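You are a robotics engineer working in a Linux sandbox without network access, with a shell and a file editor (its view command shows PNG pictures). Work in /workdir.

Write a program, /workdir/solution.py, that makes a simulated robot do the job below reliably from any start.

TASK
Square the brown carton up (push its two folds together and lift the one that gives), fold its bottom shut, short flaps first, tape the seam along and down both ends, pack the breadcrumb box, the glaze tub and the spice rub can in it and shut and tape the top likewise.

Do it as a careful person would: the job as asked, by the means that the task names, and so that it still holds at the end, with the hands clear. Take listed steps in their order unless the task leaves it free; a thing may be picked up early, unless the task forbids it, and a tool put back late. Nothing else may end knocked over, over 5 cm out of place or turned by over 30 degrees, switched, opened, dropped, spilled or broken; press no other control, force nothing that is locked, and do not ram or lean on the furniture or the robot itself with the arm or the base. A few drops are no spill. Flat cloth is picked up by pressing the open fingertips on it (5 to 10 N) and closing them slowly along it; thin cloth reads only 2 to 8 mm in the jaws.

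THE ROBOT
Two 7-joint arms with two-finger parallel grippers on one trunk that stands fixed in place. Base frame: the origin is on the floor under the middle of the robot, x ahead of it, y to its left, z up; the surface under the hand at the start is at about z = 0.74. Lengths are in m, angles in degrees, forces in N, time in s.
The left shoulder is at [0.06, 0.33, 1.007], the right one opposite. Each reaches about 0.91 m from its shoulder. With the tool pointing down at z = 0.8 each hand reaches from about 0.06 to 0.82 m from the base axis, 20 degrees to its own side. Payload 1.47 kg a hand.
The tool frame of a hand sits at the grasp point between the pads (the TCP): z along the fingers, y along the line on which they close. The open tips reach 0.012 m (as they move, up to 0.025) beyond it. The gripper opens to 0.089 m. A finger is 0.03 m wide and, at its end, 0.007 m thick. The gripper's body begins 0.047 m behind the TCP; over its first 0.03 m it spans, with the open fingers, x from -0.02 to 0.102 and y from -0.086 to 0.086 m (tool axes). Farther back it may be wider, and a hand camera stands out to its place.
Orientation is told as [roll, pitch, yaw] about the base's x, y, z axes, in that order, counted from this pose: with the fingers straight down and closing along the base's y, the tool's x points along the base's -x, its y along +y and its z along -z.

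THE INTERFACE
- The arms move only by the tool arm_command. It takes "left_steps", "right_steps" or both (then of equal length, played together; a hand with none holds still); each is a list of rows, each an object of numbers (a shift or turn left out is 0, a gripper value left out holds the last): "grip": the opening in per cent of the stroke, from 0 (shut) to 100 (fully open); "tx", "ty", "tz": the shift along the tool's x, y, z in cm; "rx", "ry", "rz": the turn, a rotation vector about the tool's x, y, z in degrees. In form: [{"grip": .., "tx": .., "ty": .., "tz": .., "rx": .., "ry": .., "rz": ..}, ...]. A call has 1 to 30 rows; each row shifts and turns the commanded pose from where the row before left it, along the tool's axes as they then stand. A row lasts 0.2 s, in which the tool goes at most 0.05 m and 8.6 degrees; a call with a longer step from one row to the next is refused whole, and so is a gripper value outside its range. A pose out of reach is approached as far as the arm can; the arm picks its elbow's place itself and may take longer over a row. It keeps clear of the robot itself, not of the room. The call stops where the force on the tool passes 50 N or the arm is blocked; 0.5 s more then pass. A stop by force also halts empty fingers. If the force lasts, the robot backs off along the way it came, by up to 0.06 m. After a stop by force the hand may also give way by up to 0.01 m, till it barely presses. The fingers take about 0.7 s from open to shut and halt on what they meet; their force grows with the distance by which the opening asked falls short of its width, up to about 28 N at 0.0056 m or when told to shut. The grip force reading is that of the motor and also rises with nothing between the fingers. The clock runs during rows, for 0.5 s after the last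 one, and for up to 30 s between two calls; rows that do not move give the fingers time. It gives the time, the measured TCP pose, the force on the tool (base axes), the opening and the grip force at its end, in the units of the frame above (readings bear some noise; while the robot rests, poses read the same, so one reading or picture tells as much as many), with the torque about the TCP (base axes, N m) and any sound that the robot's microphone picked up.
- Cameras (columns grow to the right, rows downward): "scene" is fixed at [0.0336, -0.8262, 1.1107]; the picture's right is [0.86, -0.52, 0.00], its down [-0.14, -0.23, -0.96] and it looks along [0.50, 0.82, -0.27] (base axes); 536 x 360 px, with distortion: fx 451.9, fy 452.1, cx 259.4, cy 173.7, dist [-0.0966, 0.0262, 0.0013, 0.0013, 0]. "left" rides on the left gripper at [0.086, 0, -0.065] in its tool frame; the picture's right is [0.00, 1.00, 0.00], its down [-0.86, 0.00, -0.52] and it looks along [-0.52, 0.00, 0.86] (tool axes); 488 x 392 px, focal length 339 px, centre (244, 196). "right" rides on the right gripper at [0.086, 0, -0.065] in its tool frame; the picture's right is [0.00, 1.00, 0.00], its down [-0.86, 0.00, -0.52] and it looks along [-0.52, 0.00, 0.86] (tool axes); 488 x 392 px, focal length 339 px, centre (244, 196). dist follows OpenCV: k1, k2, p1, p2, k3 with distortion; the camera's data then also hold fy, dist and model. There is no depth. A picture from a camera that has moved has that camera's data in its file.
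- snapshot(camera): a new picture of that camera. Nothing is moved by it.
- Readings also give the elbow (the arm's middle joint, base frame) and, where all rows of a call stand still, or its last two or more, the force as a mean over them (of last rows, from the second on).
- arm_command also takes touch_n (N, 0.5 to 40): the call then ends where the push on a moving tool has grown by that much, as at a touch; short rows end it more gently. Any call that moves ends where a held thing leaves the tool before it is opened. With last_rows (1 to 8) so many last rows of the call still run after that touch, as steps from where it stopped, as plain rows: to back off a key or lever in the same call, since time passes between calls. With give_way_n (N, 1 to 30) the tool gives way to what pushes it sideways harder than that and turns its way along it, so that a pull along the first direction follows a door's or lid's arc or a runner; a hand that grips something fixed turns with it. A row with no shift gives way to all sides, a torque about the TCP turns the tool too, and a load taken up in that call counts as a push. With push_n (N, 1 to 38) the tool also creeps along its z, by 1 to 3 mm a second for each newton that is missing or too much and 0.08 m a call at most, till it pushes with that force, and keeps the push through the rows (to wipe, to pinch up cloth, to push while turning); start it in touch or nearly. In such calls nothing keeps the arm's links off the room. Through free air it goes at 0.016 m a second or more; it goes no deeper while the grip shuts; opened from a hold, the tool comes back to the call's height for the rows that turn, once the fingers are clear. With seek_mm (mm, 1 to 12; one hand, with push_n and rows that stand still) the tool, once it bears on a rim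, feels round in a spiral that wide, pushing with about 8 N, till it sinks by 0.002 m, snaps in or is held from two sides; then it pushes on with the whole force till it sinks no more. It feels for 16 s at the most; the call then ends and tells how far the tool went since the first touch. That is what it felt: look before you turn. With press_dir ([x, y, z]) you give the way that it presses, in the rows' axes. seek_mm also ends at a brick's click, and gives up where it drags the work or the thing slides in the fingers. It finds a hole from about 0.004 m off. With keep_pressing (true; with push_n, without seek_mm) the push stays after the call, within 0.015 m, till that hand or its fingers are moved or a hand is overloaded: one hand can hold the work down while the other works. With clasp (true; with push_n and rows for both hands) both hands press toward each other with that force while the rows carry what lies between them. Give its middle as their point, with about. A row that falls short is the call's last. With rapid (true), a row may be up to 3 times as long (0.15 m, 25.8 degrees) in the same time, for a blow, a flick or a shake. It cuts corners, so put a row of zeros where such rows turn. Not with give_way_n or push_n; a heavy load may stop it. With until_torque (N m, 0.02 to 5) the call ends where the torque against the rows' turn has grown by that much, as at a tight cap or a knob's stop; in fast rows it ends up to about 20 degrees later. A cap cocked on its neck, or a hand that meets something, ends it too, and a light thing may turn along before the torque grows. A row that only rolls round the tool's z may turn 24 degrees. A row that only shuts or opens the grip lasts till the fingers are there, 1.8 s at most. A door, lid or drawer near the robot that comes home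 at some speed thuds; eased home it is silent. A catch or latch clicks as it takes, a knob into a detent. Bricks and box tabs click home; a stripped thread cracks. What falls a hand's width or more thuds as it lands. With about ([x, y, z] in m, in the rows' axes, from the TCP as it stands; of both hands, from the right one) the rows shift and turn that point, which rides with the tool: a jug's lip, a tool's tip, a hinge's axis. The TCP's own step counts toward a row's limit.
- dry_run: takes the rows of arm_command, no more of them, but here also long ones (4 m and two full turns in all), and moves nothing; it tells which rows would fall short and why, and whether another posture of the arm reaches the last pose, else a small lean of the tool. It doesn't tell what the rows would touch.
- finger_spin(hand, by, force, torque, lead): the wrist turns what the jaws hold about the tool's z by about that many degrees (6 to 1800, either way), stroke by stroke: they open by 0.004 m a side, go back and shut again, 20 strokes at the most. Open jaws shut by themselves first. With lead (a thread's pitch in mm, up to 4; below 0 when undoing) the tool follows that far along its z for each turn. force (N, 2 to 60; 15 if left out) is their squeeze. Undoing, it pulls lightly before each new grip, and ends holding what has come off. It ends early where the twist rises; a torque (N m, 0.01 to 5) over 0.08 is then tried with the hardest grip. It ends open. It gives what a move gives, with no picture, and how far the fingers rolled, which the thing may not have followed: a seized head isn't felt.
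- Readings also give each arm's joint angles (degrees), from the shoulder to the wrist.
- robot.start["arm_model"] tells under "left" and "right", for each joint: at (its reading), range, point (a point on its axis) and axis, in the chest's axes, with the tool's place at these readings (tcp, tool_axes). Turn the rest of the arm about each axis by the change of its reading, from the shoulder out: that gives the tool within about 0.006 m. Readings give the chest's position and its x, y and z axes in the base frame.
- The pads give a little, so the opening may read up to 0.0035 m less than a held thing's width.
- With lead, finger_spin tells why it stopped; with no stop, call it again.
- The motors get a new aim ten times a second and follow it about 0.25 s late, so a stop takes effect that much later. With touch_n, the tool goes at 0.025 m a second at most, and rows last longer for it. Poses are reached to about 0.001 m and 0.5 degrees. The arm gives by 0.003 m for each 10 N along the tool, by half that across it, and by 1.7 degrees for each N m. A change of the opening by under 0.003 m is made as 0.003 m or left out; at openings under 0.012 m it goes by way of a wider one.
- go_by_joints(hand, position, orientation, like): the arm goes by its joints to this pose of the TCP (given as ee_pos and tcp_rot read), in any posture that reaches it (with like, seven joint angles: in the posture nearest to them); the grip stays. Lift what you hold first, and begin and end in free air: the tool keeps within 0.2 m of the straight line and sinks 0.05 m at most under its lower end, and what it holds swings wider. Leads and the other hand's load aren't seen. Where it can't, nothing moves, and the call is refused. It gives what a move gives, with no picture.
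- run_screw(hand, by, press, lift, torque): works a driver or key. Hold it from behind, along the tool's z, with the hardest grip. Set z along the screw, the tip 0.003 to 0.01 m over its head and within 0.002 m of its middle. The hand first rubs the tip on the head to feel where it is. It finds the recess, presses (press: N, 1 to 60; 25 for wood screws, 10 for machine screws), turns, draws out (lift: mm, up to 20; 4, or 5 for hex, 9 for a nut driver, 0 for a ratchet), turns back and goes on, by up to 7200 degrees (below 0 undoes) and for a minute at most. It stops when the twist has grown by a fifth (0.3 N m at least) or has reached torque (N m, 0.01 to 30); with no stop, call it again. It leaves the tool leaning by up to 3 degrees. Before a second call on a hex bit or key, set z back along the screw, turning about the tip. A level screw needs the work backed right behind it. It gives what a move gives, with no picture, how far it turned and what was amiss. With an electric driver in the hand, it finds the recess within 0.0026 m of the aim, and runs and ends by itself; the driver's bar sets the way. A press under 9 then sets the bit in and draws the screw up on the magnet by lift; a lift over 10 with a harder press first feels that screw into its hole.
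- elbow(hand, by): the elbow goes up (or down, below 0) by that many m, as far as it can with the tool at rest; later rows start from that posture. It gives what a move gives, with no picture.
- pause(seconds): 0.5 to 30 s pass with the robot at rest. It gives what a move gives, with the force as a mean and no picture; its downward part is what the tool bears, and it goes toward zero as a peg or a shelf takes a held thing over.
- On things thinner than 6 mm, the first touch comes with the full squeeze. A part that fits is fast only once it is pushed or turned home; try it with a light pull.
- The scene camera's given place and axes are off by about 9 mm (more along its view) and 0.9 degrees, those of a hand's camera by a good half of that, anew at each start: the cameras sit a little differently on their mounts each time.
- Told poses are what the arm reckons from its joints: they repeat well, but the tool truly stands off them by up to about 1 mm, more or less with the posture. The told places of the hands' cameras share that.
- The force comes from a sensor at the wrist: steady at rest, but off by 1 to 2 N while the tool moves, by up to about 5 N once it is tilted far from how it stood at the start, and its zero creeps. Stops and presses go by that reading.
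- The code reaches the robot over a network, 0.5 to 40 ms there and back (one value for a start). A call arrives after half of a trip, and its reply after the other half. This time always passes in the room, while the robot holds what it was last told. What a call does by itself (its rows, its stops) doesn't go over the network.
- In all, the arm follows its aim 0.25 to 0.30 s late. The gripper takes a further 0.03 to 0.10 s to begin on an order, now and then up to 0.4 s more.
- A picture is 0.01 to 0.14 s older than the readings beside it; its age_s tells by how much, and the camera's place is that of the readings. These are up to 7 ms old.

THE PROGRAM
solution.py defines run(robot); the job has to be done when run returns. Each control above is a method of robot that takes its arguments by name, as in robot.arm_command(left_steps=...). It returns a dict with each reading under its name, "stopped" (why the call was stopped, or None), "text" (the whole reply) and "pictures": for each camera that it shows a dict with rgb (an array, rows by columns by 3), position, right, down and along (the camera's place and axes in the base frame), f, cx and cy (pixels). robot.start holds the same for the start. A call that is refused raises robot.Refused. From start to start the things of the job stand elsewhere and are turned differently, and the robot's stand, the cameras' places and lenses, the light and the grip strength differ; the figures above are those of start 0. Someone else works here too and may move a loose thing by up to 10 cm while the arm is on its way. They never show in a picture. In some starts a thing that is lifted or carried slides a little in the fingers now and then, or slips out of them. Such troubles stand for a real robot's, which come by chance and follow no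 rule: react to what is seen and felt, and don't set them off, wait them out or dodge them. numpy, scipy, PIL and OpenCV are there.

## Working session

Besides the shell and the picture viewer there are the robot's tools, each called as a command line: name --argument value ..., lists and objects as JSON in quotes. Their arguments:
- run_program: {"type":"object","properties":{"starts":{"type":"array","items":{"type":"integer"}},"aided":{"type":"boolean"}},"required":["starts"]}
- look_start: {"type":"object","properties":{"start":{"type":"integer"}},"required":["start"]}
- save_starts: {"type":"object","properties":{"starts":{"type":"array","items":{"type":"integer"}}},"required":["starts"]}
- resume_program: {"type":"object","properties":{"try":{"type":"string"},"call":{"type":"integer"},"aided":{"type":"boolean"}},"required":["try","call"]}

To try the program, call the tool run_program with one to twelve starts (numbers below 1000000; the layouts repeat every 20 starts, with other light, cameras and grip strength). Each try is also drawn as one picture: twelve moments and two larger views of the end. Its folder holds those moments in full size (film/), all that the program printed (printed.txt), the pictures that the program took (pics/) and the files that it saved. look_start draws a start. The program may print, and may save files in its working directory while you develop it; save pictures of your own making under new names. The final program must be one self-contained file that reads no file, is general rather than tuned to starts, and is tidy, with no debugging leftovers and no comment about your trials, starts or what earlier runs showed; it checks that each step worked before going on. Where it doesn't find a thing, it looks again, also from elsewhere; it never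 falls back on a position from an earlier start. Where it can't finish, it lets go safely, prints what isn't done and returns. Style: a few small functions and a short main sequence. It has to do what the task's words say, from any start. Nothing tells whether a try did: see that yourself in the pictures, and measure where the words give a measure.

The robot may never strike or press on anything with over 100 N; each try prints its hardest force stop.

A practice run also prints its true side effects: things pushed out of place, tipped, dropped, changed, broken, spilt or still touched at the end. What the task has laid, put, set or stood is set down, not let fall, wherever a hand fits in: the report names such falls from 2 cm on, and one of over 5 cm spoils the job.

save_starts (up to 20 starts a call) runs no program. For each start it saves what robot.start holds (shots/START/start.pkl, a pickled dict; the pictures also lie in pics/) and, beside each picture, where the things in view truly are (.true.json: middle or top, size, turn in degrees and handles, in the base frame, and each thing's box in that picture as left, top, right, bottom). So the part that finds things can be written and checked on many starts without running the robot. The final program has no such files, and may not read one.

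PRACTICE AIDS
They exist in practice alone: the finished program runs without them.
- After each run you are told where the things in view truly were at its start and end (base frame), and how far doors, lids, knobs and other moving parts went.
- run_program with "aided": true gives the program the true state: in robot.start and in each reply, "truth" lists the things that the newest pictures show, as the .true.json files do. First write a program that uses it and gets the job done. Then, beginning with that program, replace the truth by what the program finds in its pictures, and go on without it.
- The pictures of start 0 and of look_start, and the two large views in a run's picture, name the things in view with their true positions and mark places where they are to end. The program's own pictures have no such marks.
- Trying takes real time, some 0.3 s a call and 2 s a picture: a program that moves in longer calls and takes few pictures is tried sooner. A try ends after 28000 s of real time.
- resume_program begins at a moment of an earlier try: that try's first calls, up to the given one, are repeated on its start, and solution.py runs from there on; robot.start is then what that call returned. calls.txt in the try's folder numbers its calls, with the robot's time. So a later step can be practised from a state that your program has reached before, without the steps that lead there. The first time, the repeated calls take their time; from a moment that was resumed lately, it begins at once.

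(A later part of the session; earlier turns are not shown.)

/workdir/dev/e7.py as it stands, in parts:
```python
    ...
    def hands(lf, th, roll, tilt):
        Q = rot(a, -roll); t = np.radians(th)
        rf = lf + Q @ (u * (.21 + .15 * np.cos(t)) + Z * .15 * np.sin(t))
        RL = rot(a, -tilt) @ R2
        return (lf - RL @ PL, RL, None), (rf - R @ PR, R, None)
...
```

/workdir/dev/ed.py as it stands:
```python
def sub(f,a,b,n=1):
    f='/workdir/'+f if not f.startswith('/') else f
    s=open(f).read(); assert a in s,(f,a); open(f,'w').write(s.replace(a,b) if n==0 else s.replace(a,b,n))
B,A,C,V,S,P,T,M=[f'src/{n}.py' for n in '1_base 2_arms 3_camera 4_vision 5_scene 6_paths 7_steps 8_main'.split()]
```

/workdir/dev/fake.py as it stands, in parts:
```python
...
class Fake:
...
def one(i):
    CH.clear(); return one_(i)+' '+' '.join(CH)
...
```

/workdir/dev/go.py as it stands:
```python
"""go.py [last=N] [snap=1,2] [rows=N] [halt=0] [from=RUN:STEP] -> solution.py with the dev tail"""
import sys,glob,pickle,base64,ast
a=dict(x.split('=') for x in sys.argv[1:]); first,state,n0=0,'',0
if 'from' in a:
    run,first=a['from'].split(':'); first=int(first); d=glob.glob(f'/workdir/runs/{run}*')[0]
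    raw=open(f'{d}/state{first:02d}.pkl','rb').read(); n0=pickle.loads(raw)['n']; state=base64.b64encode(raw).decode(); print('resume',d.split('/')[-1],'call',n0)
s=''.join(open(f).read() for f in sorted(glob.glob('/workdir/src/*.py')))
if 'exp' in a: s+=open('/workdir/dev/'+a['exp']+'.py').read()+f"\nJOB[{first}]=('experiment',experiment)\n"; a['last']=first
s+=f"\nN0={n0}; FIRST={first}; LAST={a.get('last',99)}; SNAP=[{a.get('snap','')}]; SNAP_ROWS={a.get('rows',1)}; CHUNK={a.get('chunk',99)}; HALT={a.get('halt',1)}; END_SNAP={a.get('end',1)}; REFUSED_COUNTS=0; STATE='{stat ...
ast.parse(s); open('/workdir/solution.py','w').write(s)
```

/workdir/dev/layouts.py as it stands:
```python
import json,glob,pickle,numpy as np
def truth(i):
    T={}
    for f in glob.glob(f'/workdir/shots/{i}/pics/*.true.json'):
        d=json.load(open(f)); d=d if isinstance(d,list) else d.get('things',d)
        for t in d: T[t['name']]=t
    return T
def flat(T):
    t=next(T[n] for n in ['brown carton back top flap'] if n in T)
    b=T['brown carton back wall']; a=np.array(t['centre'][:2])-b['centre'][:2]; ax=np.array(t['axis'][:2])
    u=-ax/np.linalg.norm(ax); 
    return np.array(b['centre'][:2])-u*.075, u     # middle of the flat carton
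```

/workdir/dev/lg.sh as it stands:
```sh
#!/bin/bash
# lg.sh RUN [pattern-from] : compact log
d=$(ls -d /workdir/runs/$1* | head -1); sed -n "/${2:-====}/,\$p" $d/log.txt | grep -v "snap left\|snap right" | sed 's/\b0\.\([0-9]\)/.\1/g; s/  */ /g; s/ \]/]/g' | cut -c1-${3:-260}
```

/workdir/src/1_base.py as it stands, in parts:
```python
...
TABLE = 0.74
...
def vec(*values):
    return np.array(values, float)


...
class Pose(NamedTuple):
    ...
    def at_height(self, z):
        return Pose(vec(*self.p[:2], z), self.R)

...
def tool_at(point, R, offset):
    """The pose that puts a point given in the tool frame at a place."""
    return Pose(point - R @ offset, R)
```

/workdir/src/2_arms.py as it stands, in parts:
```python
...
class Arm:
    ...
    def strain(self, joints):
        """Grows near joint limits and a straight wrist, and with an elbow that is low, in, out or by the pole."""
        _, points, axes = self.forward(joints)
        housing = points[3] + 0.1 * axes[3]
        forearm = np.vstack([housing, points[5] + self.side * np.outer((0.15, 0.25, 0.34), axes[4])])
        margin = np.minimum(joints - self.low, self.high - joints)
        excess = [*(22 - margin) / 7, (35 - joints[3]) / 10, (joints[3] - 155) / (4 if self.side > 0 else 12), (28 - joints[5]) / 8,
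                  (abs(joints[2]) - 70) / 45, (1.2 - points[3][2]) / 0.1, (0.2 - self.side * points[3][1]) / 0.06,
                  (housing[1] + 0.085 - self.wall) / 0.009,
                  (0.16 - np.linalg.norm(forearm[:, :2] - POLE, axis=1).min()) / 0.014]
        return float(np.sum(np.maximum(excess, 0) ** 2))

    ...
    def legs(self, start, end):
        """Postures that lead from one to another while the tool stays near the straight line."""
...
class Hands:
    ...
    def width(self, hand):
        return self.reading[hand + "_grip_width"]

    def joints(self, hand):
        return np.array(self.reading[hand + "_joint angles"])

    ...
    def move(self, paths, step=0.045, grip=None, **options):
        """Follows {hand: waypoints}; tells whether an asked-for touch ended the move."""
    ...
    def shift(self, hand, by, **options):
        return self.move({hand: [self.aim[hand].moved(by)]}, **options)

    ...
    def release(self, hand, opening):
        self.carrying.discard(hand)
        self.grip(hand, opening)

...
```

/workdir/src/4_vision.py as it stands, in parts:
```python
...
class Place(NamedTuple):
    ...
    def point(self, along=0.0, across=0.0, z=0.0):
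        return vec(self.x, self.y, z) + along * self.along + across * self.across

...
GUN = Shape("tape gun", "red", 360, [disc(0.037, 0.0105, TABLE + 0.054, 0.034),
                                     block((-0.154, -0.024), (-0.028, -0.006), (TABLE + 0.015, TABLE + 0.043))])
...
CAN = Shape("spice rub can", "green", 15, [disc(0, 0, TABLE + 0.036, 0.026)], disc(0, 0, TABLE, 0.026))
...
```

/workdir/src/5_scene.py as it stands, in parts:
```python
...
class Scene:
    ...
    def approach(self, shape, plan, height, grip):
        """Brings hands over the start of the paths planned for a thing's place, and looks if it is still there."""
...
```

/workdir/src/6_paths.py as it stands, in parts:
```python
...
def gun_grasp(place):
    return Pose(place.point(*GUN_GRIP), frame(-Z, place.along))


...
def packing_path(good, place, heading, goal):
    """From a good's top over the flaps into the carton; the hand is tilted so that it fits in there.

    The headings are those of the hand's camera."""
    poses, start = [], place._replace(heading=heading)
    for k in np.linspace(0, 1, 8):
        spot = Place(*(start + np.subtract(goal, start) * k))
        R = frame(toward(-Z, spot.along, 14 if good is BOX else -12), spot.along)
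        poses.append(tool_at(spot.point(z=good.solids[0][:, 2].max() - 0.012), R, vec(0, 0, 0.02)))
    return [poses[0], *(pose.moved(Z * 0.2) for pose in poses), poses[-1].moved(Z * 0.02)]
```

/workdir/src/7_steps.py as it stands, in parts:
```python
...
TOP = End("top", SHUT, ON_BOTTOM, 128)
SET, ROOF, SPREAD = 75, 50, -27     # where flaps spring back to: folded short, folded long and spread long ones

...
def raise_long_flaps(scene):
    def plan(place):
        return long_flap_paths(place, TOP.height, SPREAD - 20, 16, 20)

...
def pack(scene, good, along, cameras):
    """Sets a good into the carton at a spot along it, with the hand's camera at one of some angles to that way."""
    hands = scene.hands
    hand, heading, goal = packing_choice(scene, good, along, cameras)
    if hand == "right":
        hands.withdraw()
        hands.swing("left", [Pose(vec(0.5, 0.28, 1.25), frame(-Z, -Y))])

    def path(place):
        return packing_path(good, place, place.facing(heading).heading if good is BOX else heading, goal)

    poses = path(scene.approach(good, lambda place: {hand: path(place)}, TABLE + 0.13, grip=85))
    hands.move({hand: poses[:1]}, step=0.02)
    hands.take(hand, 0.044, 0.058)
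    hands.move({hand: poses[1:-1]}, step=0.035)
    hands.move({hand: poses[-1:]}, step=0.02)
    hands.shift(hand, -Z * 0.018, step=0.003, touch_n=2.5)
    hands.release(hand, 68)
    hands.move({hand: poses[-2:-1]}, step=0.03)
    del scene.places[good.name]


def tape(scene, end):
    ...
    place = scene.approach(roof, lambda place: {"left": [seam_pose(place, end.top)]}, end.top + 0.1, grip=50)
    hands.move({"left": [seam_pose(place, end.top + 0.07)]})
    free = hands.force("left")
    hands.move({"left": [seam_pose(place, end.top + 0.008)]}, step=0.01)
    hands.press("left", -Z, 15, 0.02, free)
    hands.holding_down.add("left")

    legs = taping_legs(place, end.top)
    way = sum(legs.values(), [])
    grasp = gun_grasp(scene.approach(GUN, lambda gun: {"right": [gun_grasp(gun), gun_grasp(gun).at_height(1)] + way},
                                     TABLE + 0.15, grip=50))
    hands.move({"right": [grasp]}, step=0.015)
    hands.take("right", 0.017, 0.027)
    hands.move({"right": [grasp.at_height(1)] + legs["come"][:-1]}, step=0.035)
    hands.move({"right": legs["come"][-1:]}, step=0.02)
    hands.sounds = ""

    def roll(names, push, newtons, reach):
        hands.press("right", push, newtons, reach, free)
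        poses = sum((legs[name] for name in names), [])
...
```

```bash
cd /workdir; python3 - <<'E'
exec(open('dev/ed.py').read())
sub(T,"""    way = sum(legs.values(), [])
    grasp = gun_grasp(scene.approach(GUN, lambda gun: {"right": [gun_grasp(gun), gun_grasp(gun).at_height(1)] + way},
                                     TABLE + 0.15, grip=50))
""","""
    def plan(gun):
        lift = [gun_grasp(gun), gun_grasp(gun).at_height(1)]
        return {"right": sum(legs.values(), lift) + lift[::-1]}

    grasp = gun_grasp(scene.approach(GUN, plan, TABLE + 0.15, grip=50))
""")
E
LIM=6 python3 dev/fake.py 1 | cut -c1-200; python3 dev/go.py from=044_start0:10 last=12 snap=10,11,12 rows=2; cat dev/s.sh; cat dev/crop.py
```

```text
 1 S=0.44 -0.17 F=0.41 -0.13 W=0.44 -0.11 -167
     [tape the bottom: right out of reach at [ 0.53  -0.344  1.095] q=[-171.  -43.  124.   56.   57.  143.   -6.]] 
resume 044_start0 call 335
#!/bin/bash
/workdir/dev/lg.sh "$1" "${2:-====}" 400 | grep -v "${3:-withdraw\|swing\|ready}" | sed 's/ [bflr][bt]=-\?[01]\b//g; s/ w0.0//g; s/snap scene//; s/ [lr]W=[0-9]*//g; s/ from \[[^]]*\]//; s/ ([0-9]* views [0-9.]*s)//; s/F\[-\?\.\?[0-9]\? \?-\?0\?\.[0-9]\? -\?0\?\.[0-9]\? -\?0\?\.[0-9]\?\]//g; s/F\[-\?0\?\.[0-9]\? -\?0\?\.[0-9]\? -\?0\?\.[0-9]\?\]//g; s/left=/l/; s/right=/r/; s/  */ /g' | cut -c1-${4:-200}
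import sys
from PIL import Image, ImageDraw
# crop.py dir cols scale x0,y0,x1,y1 names...
d,cols,sc,box=sys.argv[1],int(sys.argv[2]),float(sys.argv[3]),tuple(map(int,sys.argv[4].split(','))); fs=sys.argv[5:]
import glob; d=glob.glob(f'/workdir/runs/{d}*')[0]
w,h=int((box[2]-box[0])*sc),int((box[3]-box[1])*sc)
W=Image.new('RGB',(w*cols,h*((len(fs)+cols-1)//cols)))
for k,f in enumerate(fs):
    i=Image.open(f'{d}/pics/{f}_scene.png' if f.isdigit() else f'{d}/{f}').convert('RGB').crop(box).resize((w,h),Image.LANCZOS)
    ImageDraw.Draw(i).text((2,0),f,fill=(255,255,0)); W.paste(i,((k%cols)*w,(k//cols)*h))
W.save('/workdir/tmp/a.png')
```

resume_program --try "044_start0" --call 335 --aided true

```text
start 0: the program ran to its end; ended at 509 s after 54 calls; force stops 0; side effects: kit carton is still touched; kit carton back is still touched; picture: runs/045_start0/film.png
truly, at the start (base frame, m): brown carton middle [0.364, -0.026, 0.742], turned -80.0 degrees; breadcrumb box middle [0.248, 0.148, 0.76], turned 167.0 degrees; brown carton inside top [0.32, -0.034, 0.818], turned -80.0 degrees; glaze tub middle [0.482, 0.167, 0.761], turned 135.0 degrees; spice rub can middle [0.387, 0.211, 0.758], turned 71.0 degrees; brown carton back top flap middle [0.477, -0.159, 0.751], turned to 0.0 degrees (shut 90.0, open 0.0); brown carton back wall middle [0.389, -0.174, 0.751], turned to 178.0 degrees (shut 90.0, open 0.0); brown carton right top flap middle [0.478, -0.189, 0.744], turned to -0.0 degrees (shut 90.0, open 0.0); brown carton right wall middle [0.395, -0.204, 0.744], turned to 2.0 degrees (shut 90.0, open 0.0); brown carton left top flap middle [0.443, 0.018, 0.748], turned to 0.0 degrees (shut 90.0, open 0.0); brown carton front top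 flap middle [0.452, -0.011, 0.742], turned to 0.0 degrees (shut 90.0, open 0.0); brown carton back bottom flap middle [0.302, -0.189, 0.751], turned to 0.0 degrees (shut 90.0, open 0.0); brown carton left wall middle [0.359, 0.004, 0.748], turned to 2.0 degrees (shut 90.0, open 0.0); brown carton right bottom flap middle [0.311, -0.218, 0.744], turned to -0.0 degrees (shut 90.0, open 0.0); carton leaflet middle [0.703, -0.194, 0.873], turned -90.0 degrees; brown carton front bottom flap middle [0.277, -0.041, 0.742], turned to 0.0 degrees (shut 90.0, open 0.0)
truly, at the end (base frame, m): brown carton middle [0.44, -0.107, 0.981], turned -91.0 degrees; spice rub can middle [0.363, -0.043, 0.958], turned 26.0 degrees; brown carton left wall middle [0.364, -0.002, 0.988], turned to 87.5 degrees (shut 90.0, open 0.0); brown carton front bottom flap middle [0.402, -0.103, 0.931], turned to 90.1 degrees (shut 90.0, open 0.0); brown carton right top flap middle [0.362, -0.222, 1.058], turned to -0.0 degrees (shut 90.0, open 0.0); brown carton back bottom flap middle [0.325, -0.108, 0.929], turned to 89.9 degrees (shut 90.0, open 0.0); brown carton back wall middle [0.287, -0.111, 0.98], turned to 92.5 degrees (shut 90.0, open 0.0); brown carton left top flap middle [0.364, -0.008, 1.073], turned to -0.8 degrees (shut 90.0, open 0.0); brown carton right wall middle [0.362, -0.216, 0.973], turned to 87.5 degrees (shut 90.0, open 0.0); brown carton front top flap middle [0.454, -0.113, 1.067], turned to -22.2 degrees (shut 90.0, open 0.0); brown carton back top flap middle [0.271, -0.117, 1.065], turned to -23.0 degrees (shut 90.0, open 0.0); red tape gun middle [0.406, -0.455, 0.769], turned 36.0 degrees; carton leaflet middle [0.703, -0.194, 0.873], turned -90.0 degrees
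truly, parts that move: brown carton back top flap turns from 90 (shut) to 0 (open) degrees: 0 at the start, -46.6 to 0.8 on the way, -23 at the end; brown carton back wall turns from 90 (shut) to 0 (open) degrees: 178 at the start, 92.5 to 178 on the way, 92.5 at the end; brown carton right top flap turns from 90 (shut) to 0 (open) degrees: -0 at the start, -0 to -0 on the way, -0 at the end; brown carton right wall turns from 90 (shut) to 0 (open) degrees: 2 at the start, 2 to 87.5 on the way, 87.5 at the end; brown carton left top flap turns from 90 (shut) to 0 (open) degrees: 0 at the start, -0.8 to 0.5 on the way, -0.8 at the end; brown carton front top flap turns from 90 (shut) to 0 (open) degrees: 0 at the start, -44.9 to 0 on the way, -22.2 at the end; brown carton back bottom flap turns from 90 (shut) to 0 (open) degrees: 0 at the start, 0 to 89.9 on the way, 89.9 at the end; brown carton left wall turns from 90 (shut) to 0 (open) degrees: 2 at the start, 2 to 87.5 on the way, 87.5 at the end
```

```bash
cd /workdir; cat > tmp/t1.py <<'E'
import sys; sys.argv=['x']; __name__='x'
exec(open('dev/fake.py').read())
ra=Fake.arm_command
def ac(s,**k):
    fs=[f for f in traceback.extract_stack() if 'src/' in f.filename]
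    try: return ra(s,**k)
    finally:
        if fs[0].name=='tape' and 'right_steps' in k: print(fs[0].lineno, fs[1].name, len(k['right_steps']), s.P['right'].p.round(2), s.q['right'].round().astype(int))
Fake.arm_command=ac
print(one(1))
E
STEPS='range(7)' python3 tmp/t1.py
```

```text
282 approach 4 [ 0.42 -0.28  1.18] [  2 -18   5 101   1  98  69]
295 approach 5 [ 0.48 -0.43  0.89] [-102  -22   85  131   27   54  -56]
296 move 9 [ 0.48 -0.43  0.77] [-131  -29  120  134   43   38  -67]
298 move 29 [ 0.53 -0.34  1.1 ] [-171  -43  124   56   57  143   -6]
 1 S=0.44 -0.17 F=0.41 -0.13 W=0.44 -0.11 -167
     [tape the bottom: right out of reach at [ 0.53  -0.344  1.095] q=[-171.  -43.  124.   56.   57.  143.   -6.]] 
```

```bash
cd /workdir; dev/s.sh 045 | tail -60; ls runs/045_start0/pics | tr '\n' ' '
```

```text
==== 10 pack the breadcrumb box (after call 335)
 FIT#1 pack>approach breadcrumb box[0/1] .97 [ .247 .149 -13.315] TRUE [.248, .148, .76] yaw=167.0 tilt=0
341 440.2 pack r5 |L [.501 .28 1.25] |R [.24 .15 .789] w75.2
342 mid=[ .363 -.113 .792] yaw=-93.0 tilt=90 bb=90 bt=-23 bW=92 fb=90 ft=-22 lb=90 rb=90
343 442.0 pack>take>grip r1 |L [.5 .28 1.25] |R [.24 .15 .79] F[0. -.5 3.1] w51.3
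344 448.6 pack r30 |L [.501 .281 1.25] |R [.351 -.078 .989] w51.3
345 mid=[ .363 -.113 .792] yaw=-93.0 tilt=90 bb=90 bt=-23 bW=92 fb=90 ft=-22 lb=90 rb=90
346 450.1 pack r4 |L [.501 .281 1.25] |R [.369 -.114 .988] w51.3
347 mid=[ .363 -.113 .792] yaw=-93.0 tilt=90 bb=90 bt=-23 bW=92 fb=90 ft=-22 lb=90 rb=90
348 452.5 pack r9 |L [.501 .281 1.25] |R [.367 -.113 .808] w51.3
349 mid=[ .363 -.113 .792] yaw=-93.0 tilt=90 bb=90 bt=-23 bW=92 fb=90 ft=-22 lb=90 rb=90
350 454.6 pack>shift r7 touch_n=2.5 |L [.5 .281 1.25] |R [.368 -.113 .793] F[.3 .1 1.] w51.3 STOP stopped in row 7 (right hand): the force on the tool changed by as much as was asked; the commanded po
351 mid=[ .363 -.113 .792] yaw=-93.0 tilt=90 bb=90 bt=-23 bW=92 fb=90 ft=-22 lb=90 rb=90
352 455.6 pack>release>grip r1 |L [.5 .28 1.25] |R [.368 -.113 .793] w60.5
353 457.6 pack r7 |L [.501 .28 1.25] |R [.369 -.113 .987] w60.5
354 mid=[ .363 -.113 .792] yaw=-93.0 tilt=90 bb=90 bt=-23 bW=92 fb=90 ft=-22 lb=90 rb=90
355 mid=[ .363 -.113 .792] yaw=-93.0 tilt=90 bb=90 bt=-23 bW=92 fb=90 ft=-22 lb=90 rb=90
==== 11 pack the glaze tub (after call 355)
 FIT#2 pack>approach glaze tub[0/1] .94 [.482 .164 0.] TRUE [.482, .167, .761] yaw=135.0 tilt=0
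360 464.7 pack l4 |L [.483 .163 .79] w75.2 |R [.419 -.28 1.08] w60.5
361 mid=[ .362 -.113 .793] bb=90 bt=-23 bW=92 ft=-22
362 466.5 pack>take>grip l1 |L [.483 .164 .791] w53.9 |R [.419 -.28 1.08] w60.5
363 472.4 pack l27 |L [.363 -.175 .99] w53.9 |R [.419 -.28 1.08] w60.5
364 mid=[ .362 -.113 .793] bb=90 bt=-23 bW=92 ft=-22
365 475.0 pack l10 |L [.363 -.175 .81] w53.9 |R [.419 -.28 1.08] w60.5
366 mid=[ .362 -.113 .793] bb=90 bt=-23 bW=92 ft=-22
367 476.9 pack>shift l7 touch_n=2.5 |L [.363 -.175 .798] w53.9 |R [.419 -.28 1.08] w60.5 STOP stopped in row 7 (left hand): the force on the tool changed by as much as was asked; the commanded pose no
368 mid=[ .363 -.113 .792] yaw=-93.0 tilt=90 bb=90 bt=-23 bW=92 ft=-22
369 477.9 pack>release>grip l1 |L [.363 -.175 .798] w60.5 |R [.419 -.28 1.08] w60.5
370 479.9 pack l7 |L [.364 -.175 .991] w60.5 |R [.419 -.28 1.08] w60.5
371 mid=[ .364 -.113 .792] yaw=-92.0 tilt=90 bb=90 bt=-23 bW=92 ft=-22
372 mid=[ .364 -.113 .792] yaw=-92.0 tilt=90 bb=90 bt=-23 bW=92 ft=-22
==== 12 pack the spice rub can (after call 372)
 FIT#3 pack>approach spice rub can[0/1] .97 [ .385 .209 -7.5] TRUE [.387, .211, .758] yaw=71.0 tilt=0
377 491.1 pack l5 |L [.388 .208 .784] w75.7 |R [.419 -.28 1.08] w60.5
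378 mid=[ .364 -.113 .792] yaw=-92.0 tilt=90 bb=90 bt=-23 bW=92 ft=-22
379 492.9 pack>take>grip l1 |L [.387 .208 .783] w51.3 |R [.419 -.28 1.08] w60.5
380 497.4 pack l20 |L [.363 -.05 .983] w51.3 |R [.419 -.28 1.08] w60.5
381 mid=[ .364 -.113 .792] yaw=-92.0 tilt=90 bb=90 bt=-23 bW=92 ft=-22
382 499.8 pack l9 |L [.363 -.05 .802] w51.3 |R [.419 -.28 1.08] w60.5
383 mid=[ .364 -.113 .792] yaw=-92.0 tilt=90 bb=90 bt=-23 bW=92 ft=-22
384 501.7 pack>shift l7 touch_n=2.5 |L [.364 -.05 .791] w51.3 |R [.419 -.28 1.08] w60.5 STOP stopped in row 7 (left hand): the force on the tool changed by as much as was asked; the commanded pose now
385 mid=[ .364 -.113 .792] yaw=-92.0 tilt=90 bb=90 bt=-23 bW=92 ft=-22
386 507.3 pack>release>grip l1 |L [.363 -.05 .791] w54.8 |R [.419 -.28 1.08] w60.5
387 509.2 pack l7 |L [.363 -.05 .982] F[-.4 .2 -3.2] w54.8 |R [.419 -.28 1.08] w60.5
388 mid=[ .363 -.109 .98] yaw=-91.0 tilt=90 bb=90 bt=-23 bW=92 fb=90 ft=-22
389 mid=[ .363 -.109 .98] yaw=-91.0 tilt=90 bb=90 bt=-23 bW=92 fb=90 ft=-22
384_scene.json 384_scene.png 389_right.json 389_right.png 391_scene.json 391_scene.png 394_scene.json 394_scene.png 396_scene.json 396_scene.png 398_scene.json 398_scene.png 400_scene.json 400_scene.png 403_scene.json 403_scene.png 404_scene.json 404_scene.png 408_left.json 408_left.png 410_scene.json 410_scene.png 413_scene.json 413_scene.png 415_scene.json 415_scene.png 417_scene.json 417_scene.png 420_scene.json 420_scene.png 421_scene.json 421_scene.png 425_left.json 425_left.png 427_scene.json 427_scene.png 430_scene.json 430_scene.png 432_scene.json 432_scene.png 434_scene.json 434_scene.png 437_scene.json 437_scene.png 438_scene.json 438_scene.png 
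```

```bash
cd /workdir; python3 dev/crop.py 045 3 2.0 150,90,400,330 400 417 434 437 403 420
```

```text
(no output)
```

View /workdir/tmp/a.png

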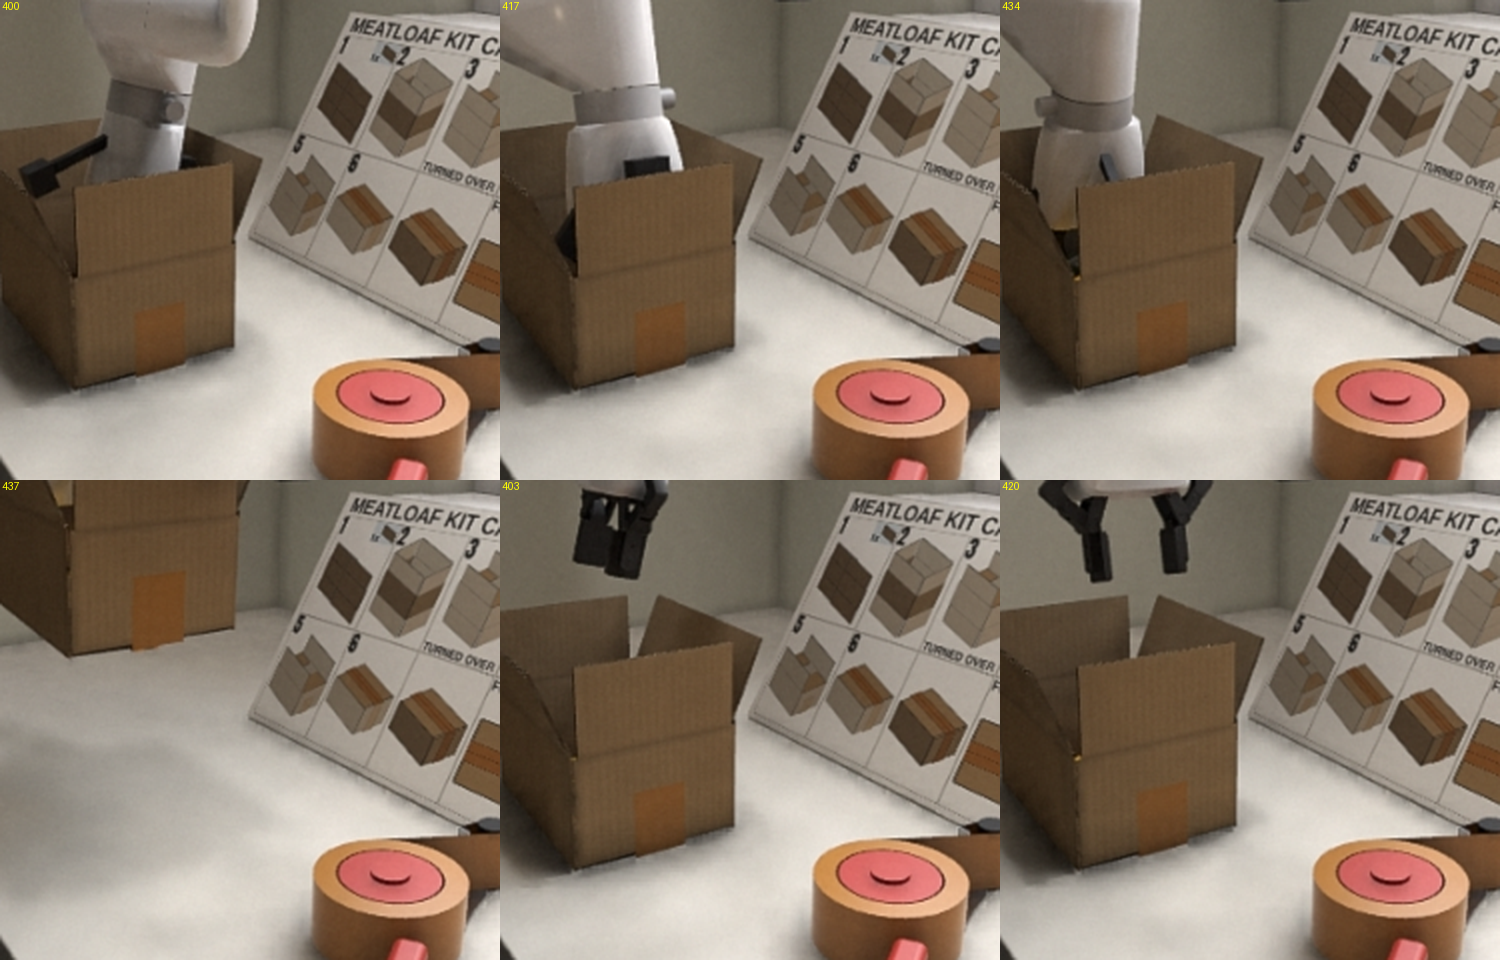

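```bash
cd /workdir; python3 - <<'E'
exec(open('dev/ed.py').read())
sub(A,"(abs(joints[2]) - 70) / 45, (1.2","(abs(joints[2]) - 55 - abs(joints[1]) / 2) / 18, (1.2")
sub(P,"""        poses.append(tool_at(spot.point(z=good.solids[0][:, 2].max() - 0.012), R, vec(0, 0, 0.02)))""",
"""        poses.append(tool_at(spot.point(z=good.solids[0][:, 2].max() - (0.008 if good is CAN else 0.012)), R, vec(0, 0, 0.02)))""")
sub(T,"""    hands.release(hand, 68)
    hands.move({hand: poses[-2:-1]}, step=0.03)
""","""    hands.release(hand, 100 * (hands.width(hand) + 0.005) / 0.089)
    hands.shift(hand, Z * 0.02, step=0.007)
    hands.move({hand: poses[-2:-1]}, step=0.03, grip=45)
""")
E
python3 dev/go.py from=045_start0:12 last=17 snap=12,13,14,15,16,17 rows=4 chunk=12; (LIM=6 python3 dev/fake.py > tmp/fake.txt 2>&1 &)
```

```text
resume 045_start0 call 372
```

resume_program --try "045_start0" --call 372 --aided true

```text
start 0: the program ran to its end; ended at 540 s after 45 calls; force stops 1, the hardest at 61 N; side effects: kit carton left top is still touched; kit carton right top is still touched; picture: runs/046_start0/film.png
truly, at the start (base frame, m): brown carton middle [0.364, -0.026, 0.742], turned -80.0 degrees; breadcrumb box middle [0.248, 0.148, 0.76], turned 167.0 degrees; brown carton inside top [0.32, -0.034, 0.818], turned -80.0 degrees; glaze tub middle [0.482, 0.167, 0.761], turned 135.0 degrees; spice rub can middle [0.387, 0.211, 0.758], turned 71.0 degrees; brown carton back top flap middle [0.477, -0.159, 0.751], turned to 0.0 degrees (shut 90.0, open 0.0); brown carton back wall middle [0.389, -0.174, 0.751], turned to 178.0 degrees (shut 90.0, open 0.0); brown carton right top flap middle [0.478, -0.189, 0.744], turned to -0.0 degrees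 (shut 90.0, open 0.0); brown carton right wall middle [0.395, -0.204, 0.744], turned to 2.0 degrees (shut 90.0, open 0.0); brown carton left top flap middle [0.443, 0.018, 0.748], turned to 0.0 degrees (shut 90.0, open 0.0); brown carton front top flap middle [0.452, -0.011, 0.742], turned to 0.0 degrees (shut 90.0, open 0.0); brown carton back bottom flap middle [0.302, -0.189, 0.751], turned to 0.0 degrees (shut 90.0, open 0.0); brown carton left wall middle [0.359, 0.004, 0.748], turned to 2.0 degrees (shut 90.0, open 0.0); brown carton right bottom flap middle [0.311, -0.218, 0.744], turned to -0.0 degrees (shut 90.0, open 0.0); carton leaflet middle [0.703, -0.194, 0.873], turned -90.0 degrees; brown carton front bottom flap middle [0.277, -0.041, 0.742], turned to 0.0 degrees (shut 90.0, open 0.0)
truly, at the end (base frame, m): brown carton middle [0.445, -0.111, 0.792], turned -93.0 degrees; spice rub can middle [0.369, -0.047, 0.765], turned 25.0 degrees; brown carton left top flap middle [0.373, -0.005, 0.877], turned to 2.4 degrees (shut 90.0, open 0.0); brown carton right top flap middle [0.363, -0.215, 0.877], turned to 2.4 degrees (shut 90.0, open 0.0); brown carton left wall middle [0.373, -0.004, 0.793], turned to 87.5 degrees (shut 90.0, open 0.0); brown carton right wall middle [0.362, -0.217, 0.793], turned to 87.5 degrees (shut 90.0, open 0.0); brown carton back top flap middle [0.293, -0.11, 0.881], turned to 3.0 degrees (shut 90.0, open 0.0); brown carton front top flap middle [0.443, -0.111, 0.881], turned to 2.9 degrees (shut 90.0, open 0.0); brown carton back wall middle [0.291, -0.11, 0.793], turned to 92.5 degrees (shut 90.0, open 0.0); brown carton back bottom flap middle [0.329, -0.112, 0.742], turned to 89.9 degrees (shut 90.0, open 0.0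); red tape gun middle [0.406, -0.455, 0.769], turned 36.0 degrees; carton leaflet middle [0.703, -0.194, 0.873], turned -90.0 degrees
truly, parts that move: brown carton back top flap turns from 90 (shut) to 0 (open) degrees: 0 at the start, -23.1 to 15.2 on the way, 3 at the end; brown carton back wall turns from 90 (shut) to 0 (open) degrees: 178 at the start, 92.5 to 178 on the way, 92.5 at the end; brown carton right top flap turns from 90 (shut) to 0 (open) degrees: -0 at the start, -0 to 2.4 on the way, 2.4 at the end; brown carton right wall turns from 90 (shut) to 0 (open) degrees: 2 at the start, 2 to 87.5 on the way, 87.5 at the end; brown carton left top flap turns from 90 (shut) to 0 (open) degrees: 0 at the start, -0.8 to 2.4 on the way, 2.4 at the end; brown carton front top flap turns from 90 (shut) to 0 (open) degrees: 0 at the start, -22.2 to 14.1 on the way, 2.9 at the end; brown carton back bottom flap turns from 90 (shut) to 0 (open) degrees: 0 at the start, 0 to 89.9 on the way, 89.9 at the end; brown carton left wall turns from 90 (shut) to 0 (open) degrees: 2 at the start, 2 to 87.5 on the way, 87.5 at the end
!! 14 Trouble('the arm was stopped: stopped in row 10 (left hand): the force on the tool passed its limit at 61 N (the readings are from after the stop); th
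```

```bash
cd /workdir; dev/s.sh 046 "==== 12" 'withdraw\|swing\|ready' 170| tail -90; cut -c1-170 tmp/fake.txt | sed 's/ b(.*//'
```

```text
==== 12 pack the spice rub can (after call 372)
 FIT#1 pack>approach spice rub can[0/1] .97 [ .385 .209 -7.5] TRUE [.387, .211, .758] yaw=71.0 tilt=0
377 489.4 pack l5 |L [.386 .207 .788] w75.7 |R [.419 -.28 1.08] w60.5
378 mid=[ .364 -.113 .792] yaw=-92.0 tilt=90 bb=90 bt=-23 bW=92 fb=90 ft=-22 lb=90 rb=90
379 490.9 pack>take>grip l1 |L [.386 .207 .788] w51.3 |R [.419 -.28 1.08] w60.5
380 493.9 pack l12 |L [.377 .096 .988] w51.3 |R [.419 -.28 1.08] w60.5
381 mid=[ .364 -.113 .792] yaw=-92.0 tilt=90 bb=90 bt=-23 bW=92 fb=90 ft=-22 lb=90 rb=90
382 496.1 pack l8 |L [.364 -.052 .987] w51.3 |R [.42 -.28 1.08] w60.5
383 mid=[ .364 -.113 .792] yaw=-92.0 tilt=90 bb=90 bt=-23 bW=92 fb=90 ft=-22 lb=90 rb=90
384 498.5 pack l9 |L [.363 -.052 .807] w51.3 |R [.419 -.28 1.08] w60.5
385 mid=[ .364 -.113 .792] yaw=-92.0 tilt=90 bb=90 bt=-23 bW=92 fb=90 ft=-22 lb=90 rb=90
386 500.4 pack>shift l7 touch_n=2.5 |L [.363 -.052 .796] w51.3 |R [.419 -.28 1.08] w60.5 STOP stopped in row 7 (left hand): the force on the tool changed by as much as wa
387 mid=[ .364 -.113 .792] yaw=-92.0 tilt=90 bb=90 bt=-23 bW=92 fb=90 ft=-22 lb=90 rb=90
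388 501.3 pack>release>grip l1 |L [.363 -.052 .796] w56.1 |R [.419 -.28 1.08] w60.5
389 502.5 pack>shift l3 |L [.363 -.052 .816] w56.1 |R [.419 -.28 1.08] w60.5
390 504.3 pack l6 |L [.364 -.05 .988] w40.0 |R [.42 -.28 1.08] w60.5
391 mid=[ .363 -.113 .792] yaw=-91.0 tilt=90 bb=90 bt=-23 bW=92 fb=90 ft=-22 lb=90 rb=90
392 mid=[ .363 -.113 .792] yaw=-91.0 tilt=90 bb=90 bt=-23 bW=92 fb=90 ft=-22 lb=90 rb=90
==== 13 raise the top's long flaps (after call 392)
 FIT#2 raise_long_flaps>approach carton[0/1] .74 [ .359 -.111 -89.692] TRUE mid=[ .363 -.113 .792] yaw=-91.0 tilt=90 bb=90 bt=-23 bW=92 fb=90 ft=-22
400 516.1 raise_long_flaps>bend l2 r2 |L [.23 -.112 .891] |R [.498 -.114 .891] 
401 519.0 raise_long_flaps>bend l12 r12 |L [.279 -.113 .921] |R [.449 -.113 .92] 
402 mid=[ .363 -.112 .792] yaw=-91.0 tilt=90 bb=90 bt=15 bW=93 fb=90 ft=14
403 521.6 raise_long_flaps>bend>wait seconds=2 |L [.279 -.113 .921] |R [.449 -.113 .92] 
404 524.0 raise_long_flaps>bend l9 r9 |L [.238 -.112 .903] |R [.49 -.114 .903] 
405 mid=[ .364 -.112 .792] yaw=-91.0 tilt=90 bb=90 bt=3 bW=93 fb=90 ft=3
406 mid=[ .364 -.112 .792] yaw=-91.0 tilt=90 bb=90 bt=3 bW=93 fb=90 ft=3
==== 14 fold the top's short flaps (after call 406)
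 FIT#3 fold_short_flaps>approach carton[0/1] .88 [ .362 -.112 -94.391] TRUE mid=[ .364 -.112 .792] yaw=-91.0 tilt=90 bb=90 bt=3 bW=93 ft=3
413 537.5 fold_short_flaps>bend l2 r2 |L [.37 .037 .905] |R [.356 -.262 .906] 
414 540.0 fold_short_flaps>bend l12 r12 |L [.376 .018 .915] F[.1 3. .2] |R [.358 -.238 .916] F[-.6 -3. .4] STOP stopped in row 10 (left hand): the force on the tool passe
415 mid=[ .368 -.111 .792] yaw=-93.0 tilt=90 bb=90 bt=3 bW=92 ft=3 lt=2 rt=2
!!!! Trouble('the arm was stopped: stopped in row 10 (left hand): the force on the tool passed its limit at 61 N (the readings are from after the stop); the commanded pos
416 mid=[ .368 -.111 .792] yaw=-93.0 tilt=90 bb=90 bt=3 bW=92 ft=3 lt=2 rt=2
417 mid=[ .368 -.111 .792] yaw=-93.0 tilt=90 bb=90 bt=3 bW=92 ft=3 lt=2 rt=2
 0 S=0.39 -0.11 F=0.37 -0.11 W=0.40 -0.11 -163 t=600
 1 S=0.44 -0.17 F=0.41 -0.13 W=0.44 -0.11 -167 t=642
 2 S=0.38 -0.11 F=0.36 -0.12 W=0.39 -0.11 -163 7L:9 t=598
 3 S=0.48 -0.11 F=0.46 -0.13 W=0.49 -0.11 -172 t=574
 4 S=0.48 -0.11 F=0.46 -0.11 W=0.49 -0.11 -171 t=577
 5 S=0.42 -0.16 F=0.40 -0.14 W=0.43 -0.11 -166 t=587
 6 S=0.44 -0.11 F=0.42 -0.12 W=0.45 -0.11 -168 12L:7 t=587
 7 S=0.37 -0.11 F=0.35 -0.11 W=0.38 -0.11 -161 1L:9 t=598
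 8 S=0.40 -0.11 F=0.38 -0.11 W=0.41 -0.11 -164 t=591
 9 S=0.46 -0.13 F=0.43 -0.14 W=0.47 -0.11 -170 t=582
10 S=0.37 -0.11 F=0.35 -0.11 W=0.38 -0.11 -161 t=605
11 S=0.41 -0.11 F=0.39 -0.11 W=0.42 -0.11 -166 t=601
12 S=0.52 -0.15 F=0.47 -0.12 W=0.49 -0.11 -172 t=577
13 S=0.46 -0.19 F=0.44 -0.16 W=0.47 -0.13 -172 t=595
14 S=0.42 -0.11 F=0.40 -0.11 W=0.43 -0.11 -166 t=599
15 S=0.49 -0.11 F=0.47 -0.13 W=0.49 -0.11 -172 t=595
16 S=0.41 -0.11 F=0.39 -0.13 W=0.42 -0.11 -165 t=589
17 S=0.50 -0.11 F=0.47 -0.11 W=0.49 -0.11 -172 t=572
18 S=0.41 -0.12 F=0.39 -0.12 W=0.42 -0.11 -165 t=589
19 S=0.48 -0.11 F=0.46 -0.11 W=0.49 -0.11 -172 t=607
```

```bash
cd /workdir; python3 - <<'E'
exec(open('dev/ed.py').read())
sub(T,"75, 50, -27 ","75, 50, -22 ")
sub(T,"SPREAD - 20, 16, 20)","SPREAD - 20, 7, 20)")
E
python3 dev/go.py from=046_start0:13 last=17 snap=15,16,17 rows=4 chunk=12
```

```text
resume 046_start0 call 392
```

resume_program --try "046_start0" --call 392 --aided true

```text
start 0: the program ran to its end; ended at 760 s after 199 calls; force stops 0; side effects: none; picture: runs/047_start0/film.png
truly, at the start (base frame, m): brown carton middle [0.364, -0.026, 0.742], turned -80.0 degrees; breadcrumb box middle [0.248, 0.148, 0.76], turned 167.0 degrees; brown carton inside top [0.32, -0.034, 0.818], turned -80.0 degrees; glaze tub middle [0.482, 0.167, 0.761], turned 135.0 degrees; spice rub can middle [0.387, 0.211, 0.758], turned 71.0 degrees; brown carton back top flap middle [0.477, -0.159, 0.751], turned to 0.0 degrees (shut 90.0, open 0.0); brown carton back wall middle [0.389, -0.174, 0.751], turned to 178.0 degrees (shut 90.0, open 0.0); brown carton right top flap middle [0.478, -0.189, 0.744], turned to -0.0 degrees (shut 90.0, open 0.0); brown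 carton right wall middle [0.395, -0.204, 0.744], turned to 2.0 degrees (shut 90.0, open 0.0); brown carton left top flap middle [0.443, 0.018, 0.748], turned to 0.0 degrees (shut 90.0, open 0.0); brown carton front top flap middle [0.452, -0.011, 0.742], turned to 0.0 degrees (shut 90.0, open 0.0); brown carton back bottom flap middle [0.302, -0.189, 0.751], turned to 0.0 degrees (shut 90.0, open 0.0); brown carton left wall middle [0.359, 0.004, 0.748], turned to 2.0 degrees (shut 90.0, open 0.0); brown carton right bottom flap middle [0.311, -0.218, 0.744], turned to -0.0 degrees (shut 90.0, open 0.0); carton leaflet middle [0.703, -0.194, 0.873], turned -90.0 degrees; brown carton front bottom flap middle [0.277, -0.041, 0.742], turned to 0.0 degrees (shut 90.0, open 0.0)
truly, at the end (base frame, m): brown carton middle [0.425, -0.181, 0.792], turned -162.0 degrees; brown carton back top flap middle [0.383, -0.073, 0.843], turned to 90.3 degrees (shut 90.0, open 0.0); brown carton front top flap middle [0.413, -0.144, 0.843], turned to 90.1 degrees (shut 90.0, open 0.0); brown carton left top flap middle [0.464, -0.089, 0.839], turned to 90.0 degrees (shut 90.0, open 0.0); brown carton right top flap middle [0.333, -0.129, 0.839], turned to 90.0 degrees (shut 90.0, open 0.0); brown carton back wall middle [0.371, -0.037, 0.792], turned to 92.6 degrees (shut 90.0, open 0.0); brown carton left wall middle [0.5, -0.075, 0.792], turned to 87.4 degrees (shut 90.0, open 0.0); brown carton right wall middle [0.297, -0.142, 0.792], turned to 87.4 degrees (shut 90.0, open 0.0); red tape gun middle [0.409, -0.455, 0.769], turned 36.0 degrees
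truly, parts that move: brown carton back top flap turns from 90 (shut) to 0 (open) degrees: 0 at the start, -23 to 90.4 on the way, 90.3 at the end; brown carton back wall turns from 90 (shut) to 0 (open) degrees: 178 at the start, 92.5 to 178 on the way, 92.6 at the end; brown carton right top flap turns from 90 (shut) to 0 (open) degrees: -0 at the start, -0 to 126.3 on the way, 90 at the end; brown carton right wall turns from 90 (shut) to 0 (open) degrees: 2 at the start, 2 to 87.5 on the way, 87.4 at the end; brown carton left top flap turns from 90 (shut) to 0 (open) degrees: 0 at the start, -0.8 to 123.9 on the way, 90 at the end; brown carton front top flap turns from 90 (shut) to 0 (open) degrees: 0 at the start, -22.2 to 90.3 on the way, 90.1 at the end; brown carton back bottom flap turns from 90 (shut) to 0 (open) degrees: 0 at the start, 0 to 90 on the way, 90 at the end; brown carton left wall turns from 90 (shut) to 0 (open) degrees: 2 at the start, 2 to 87.5 on the way, 87.4 at the end
```

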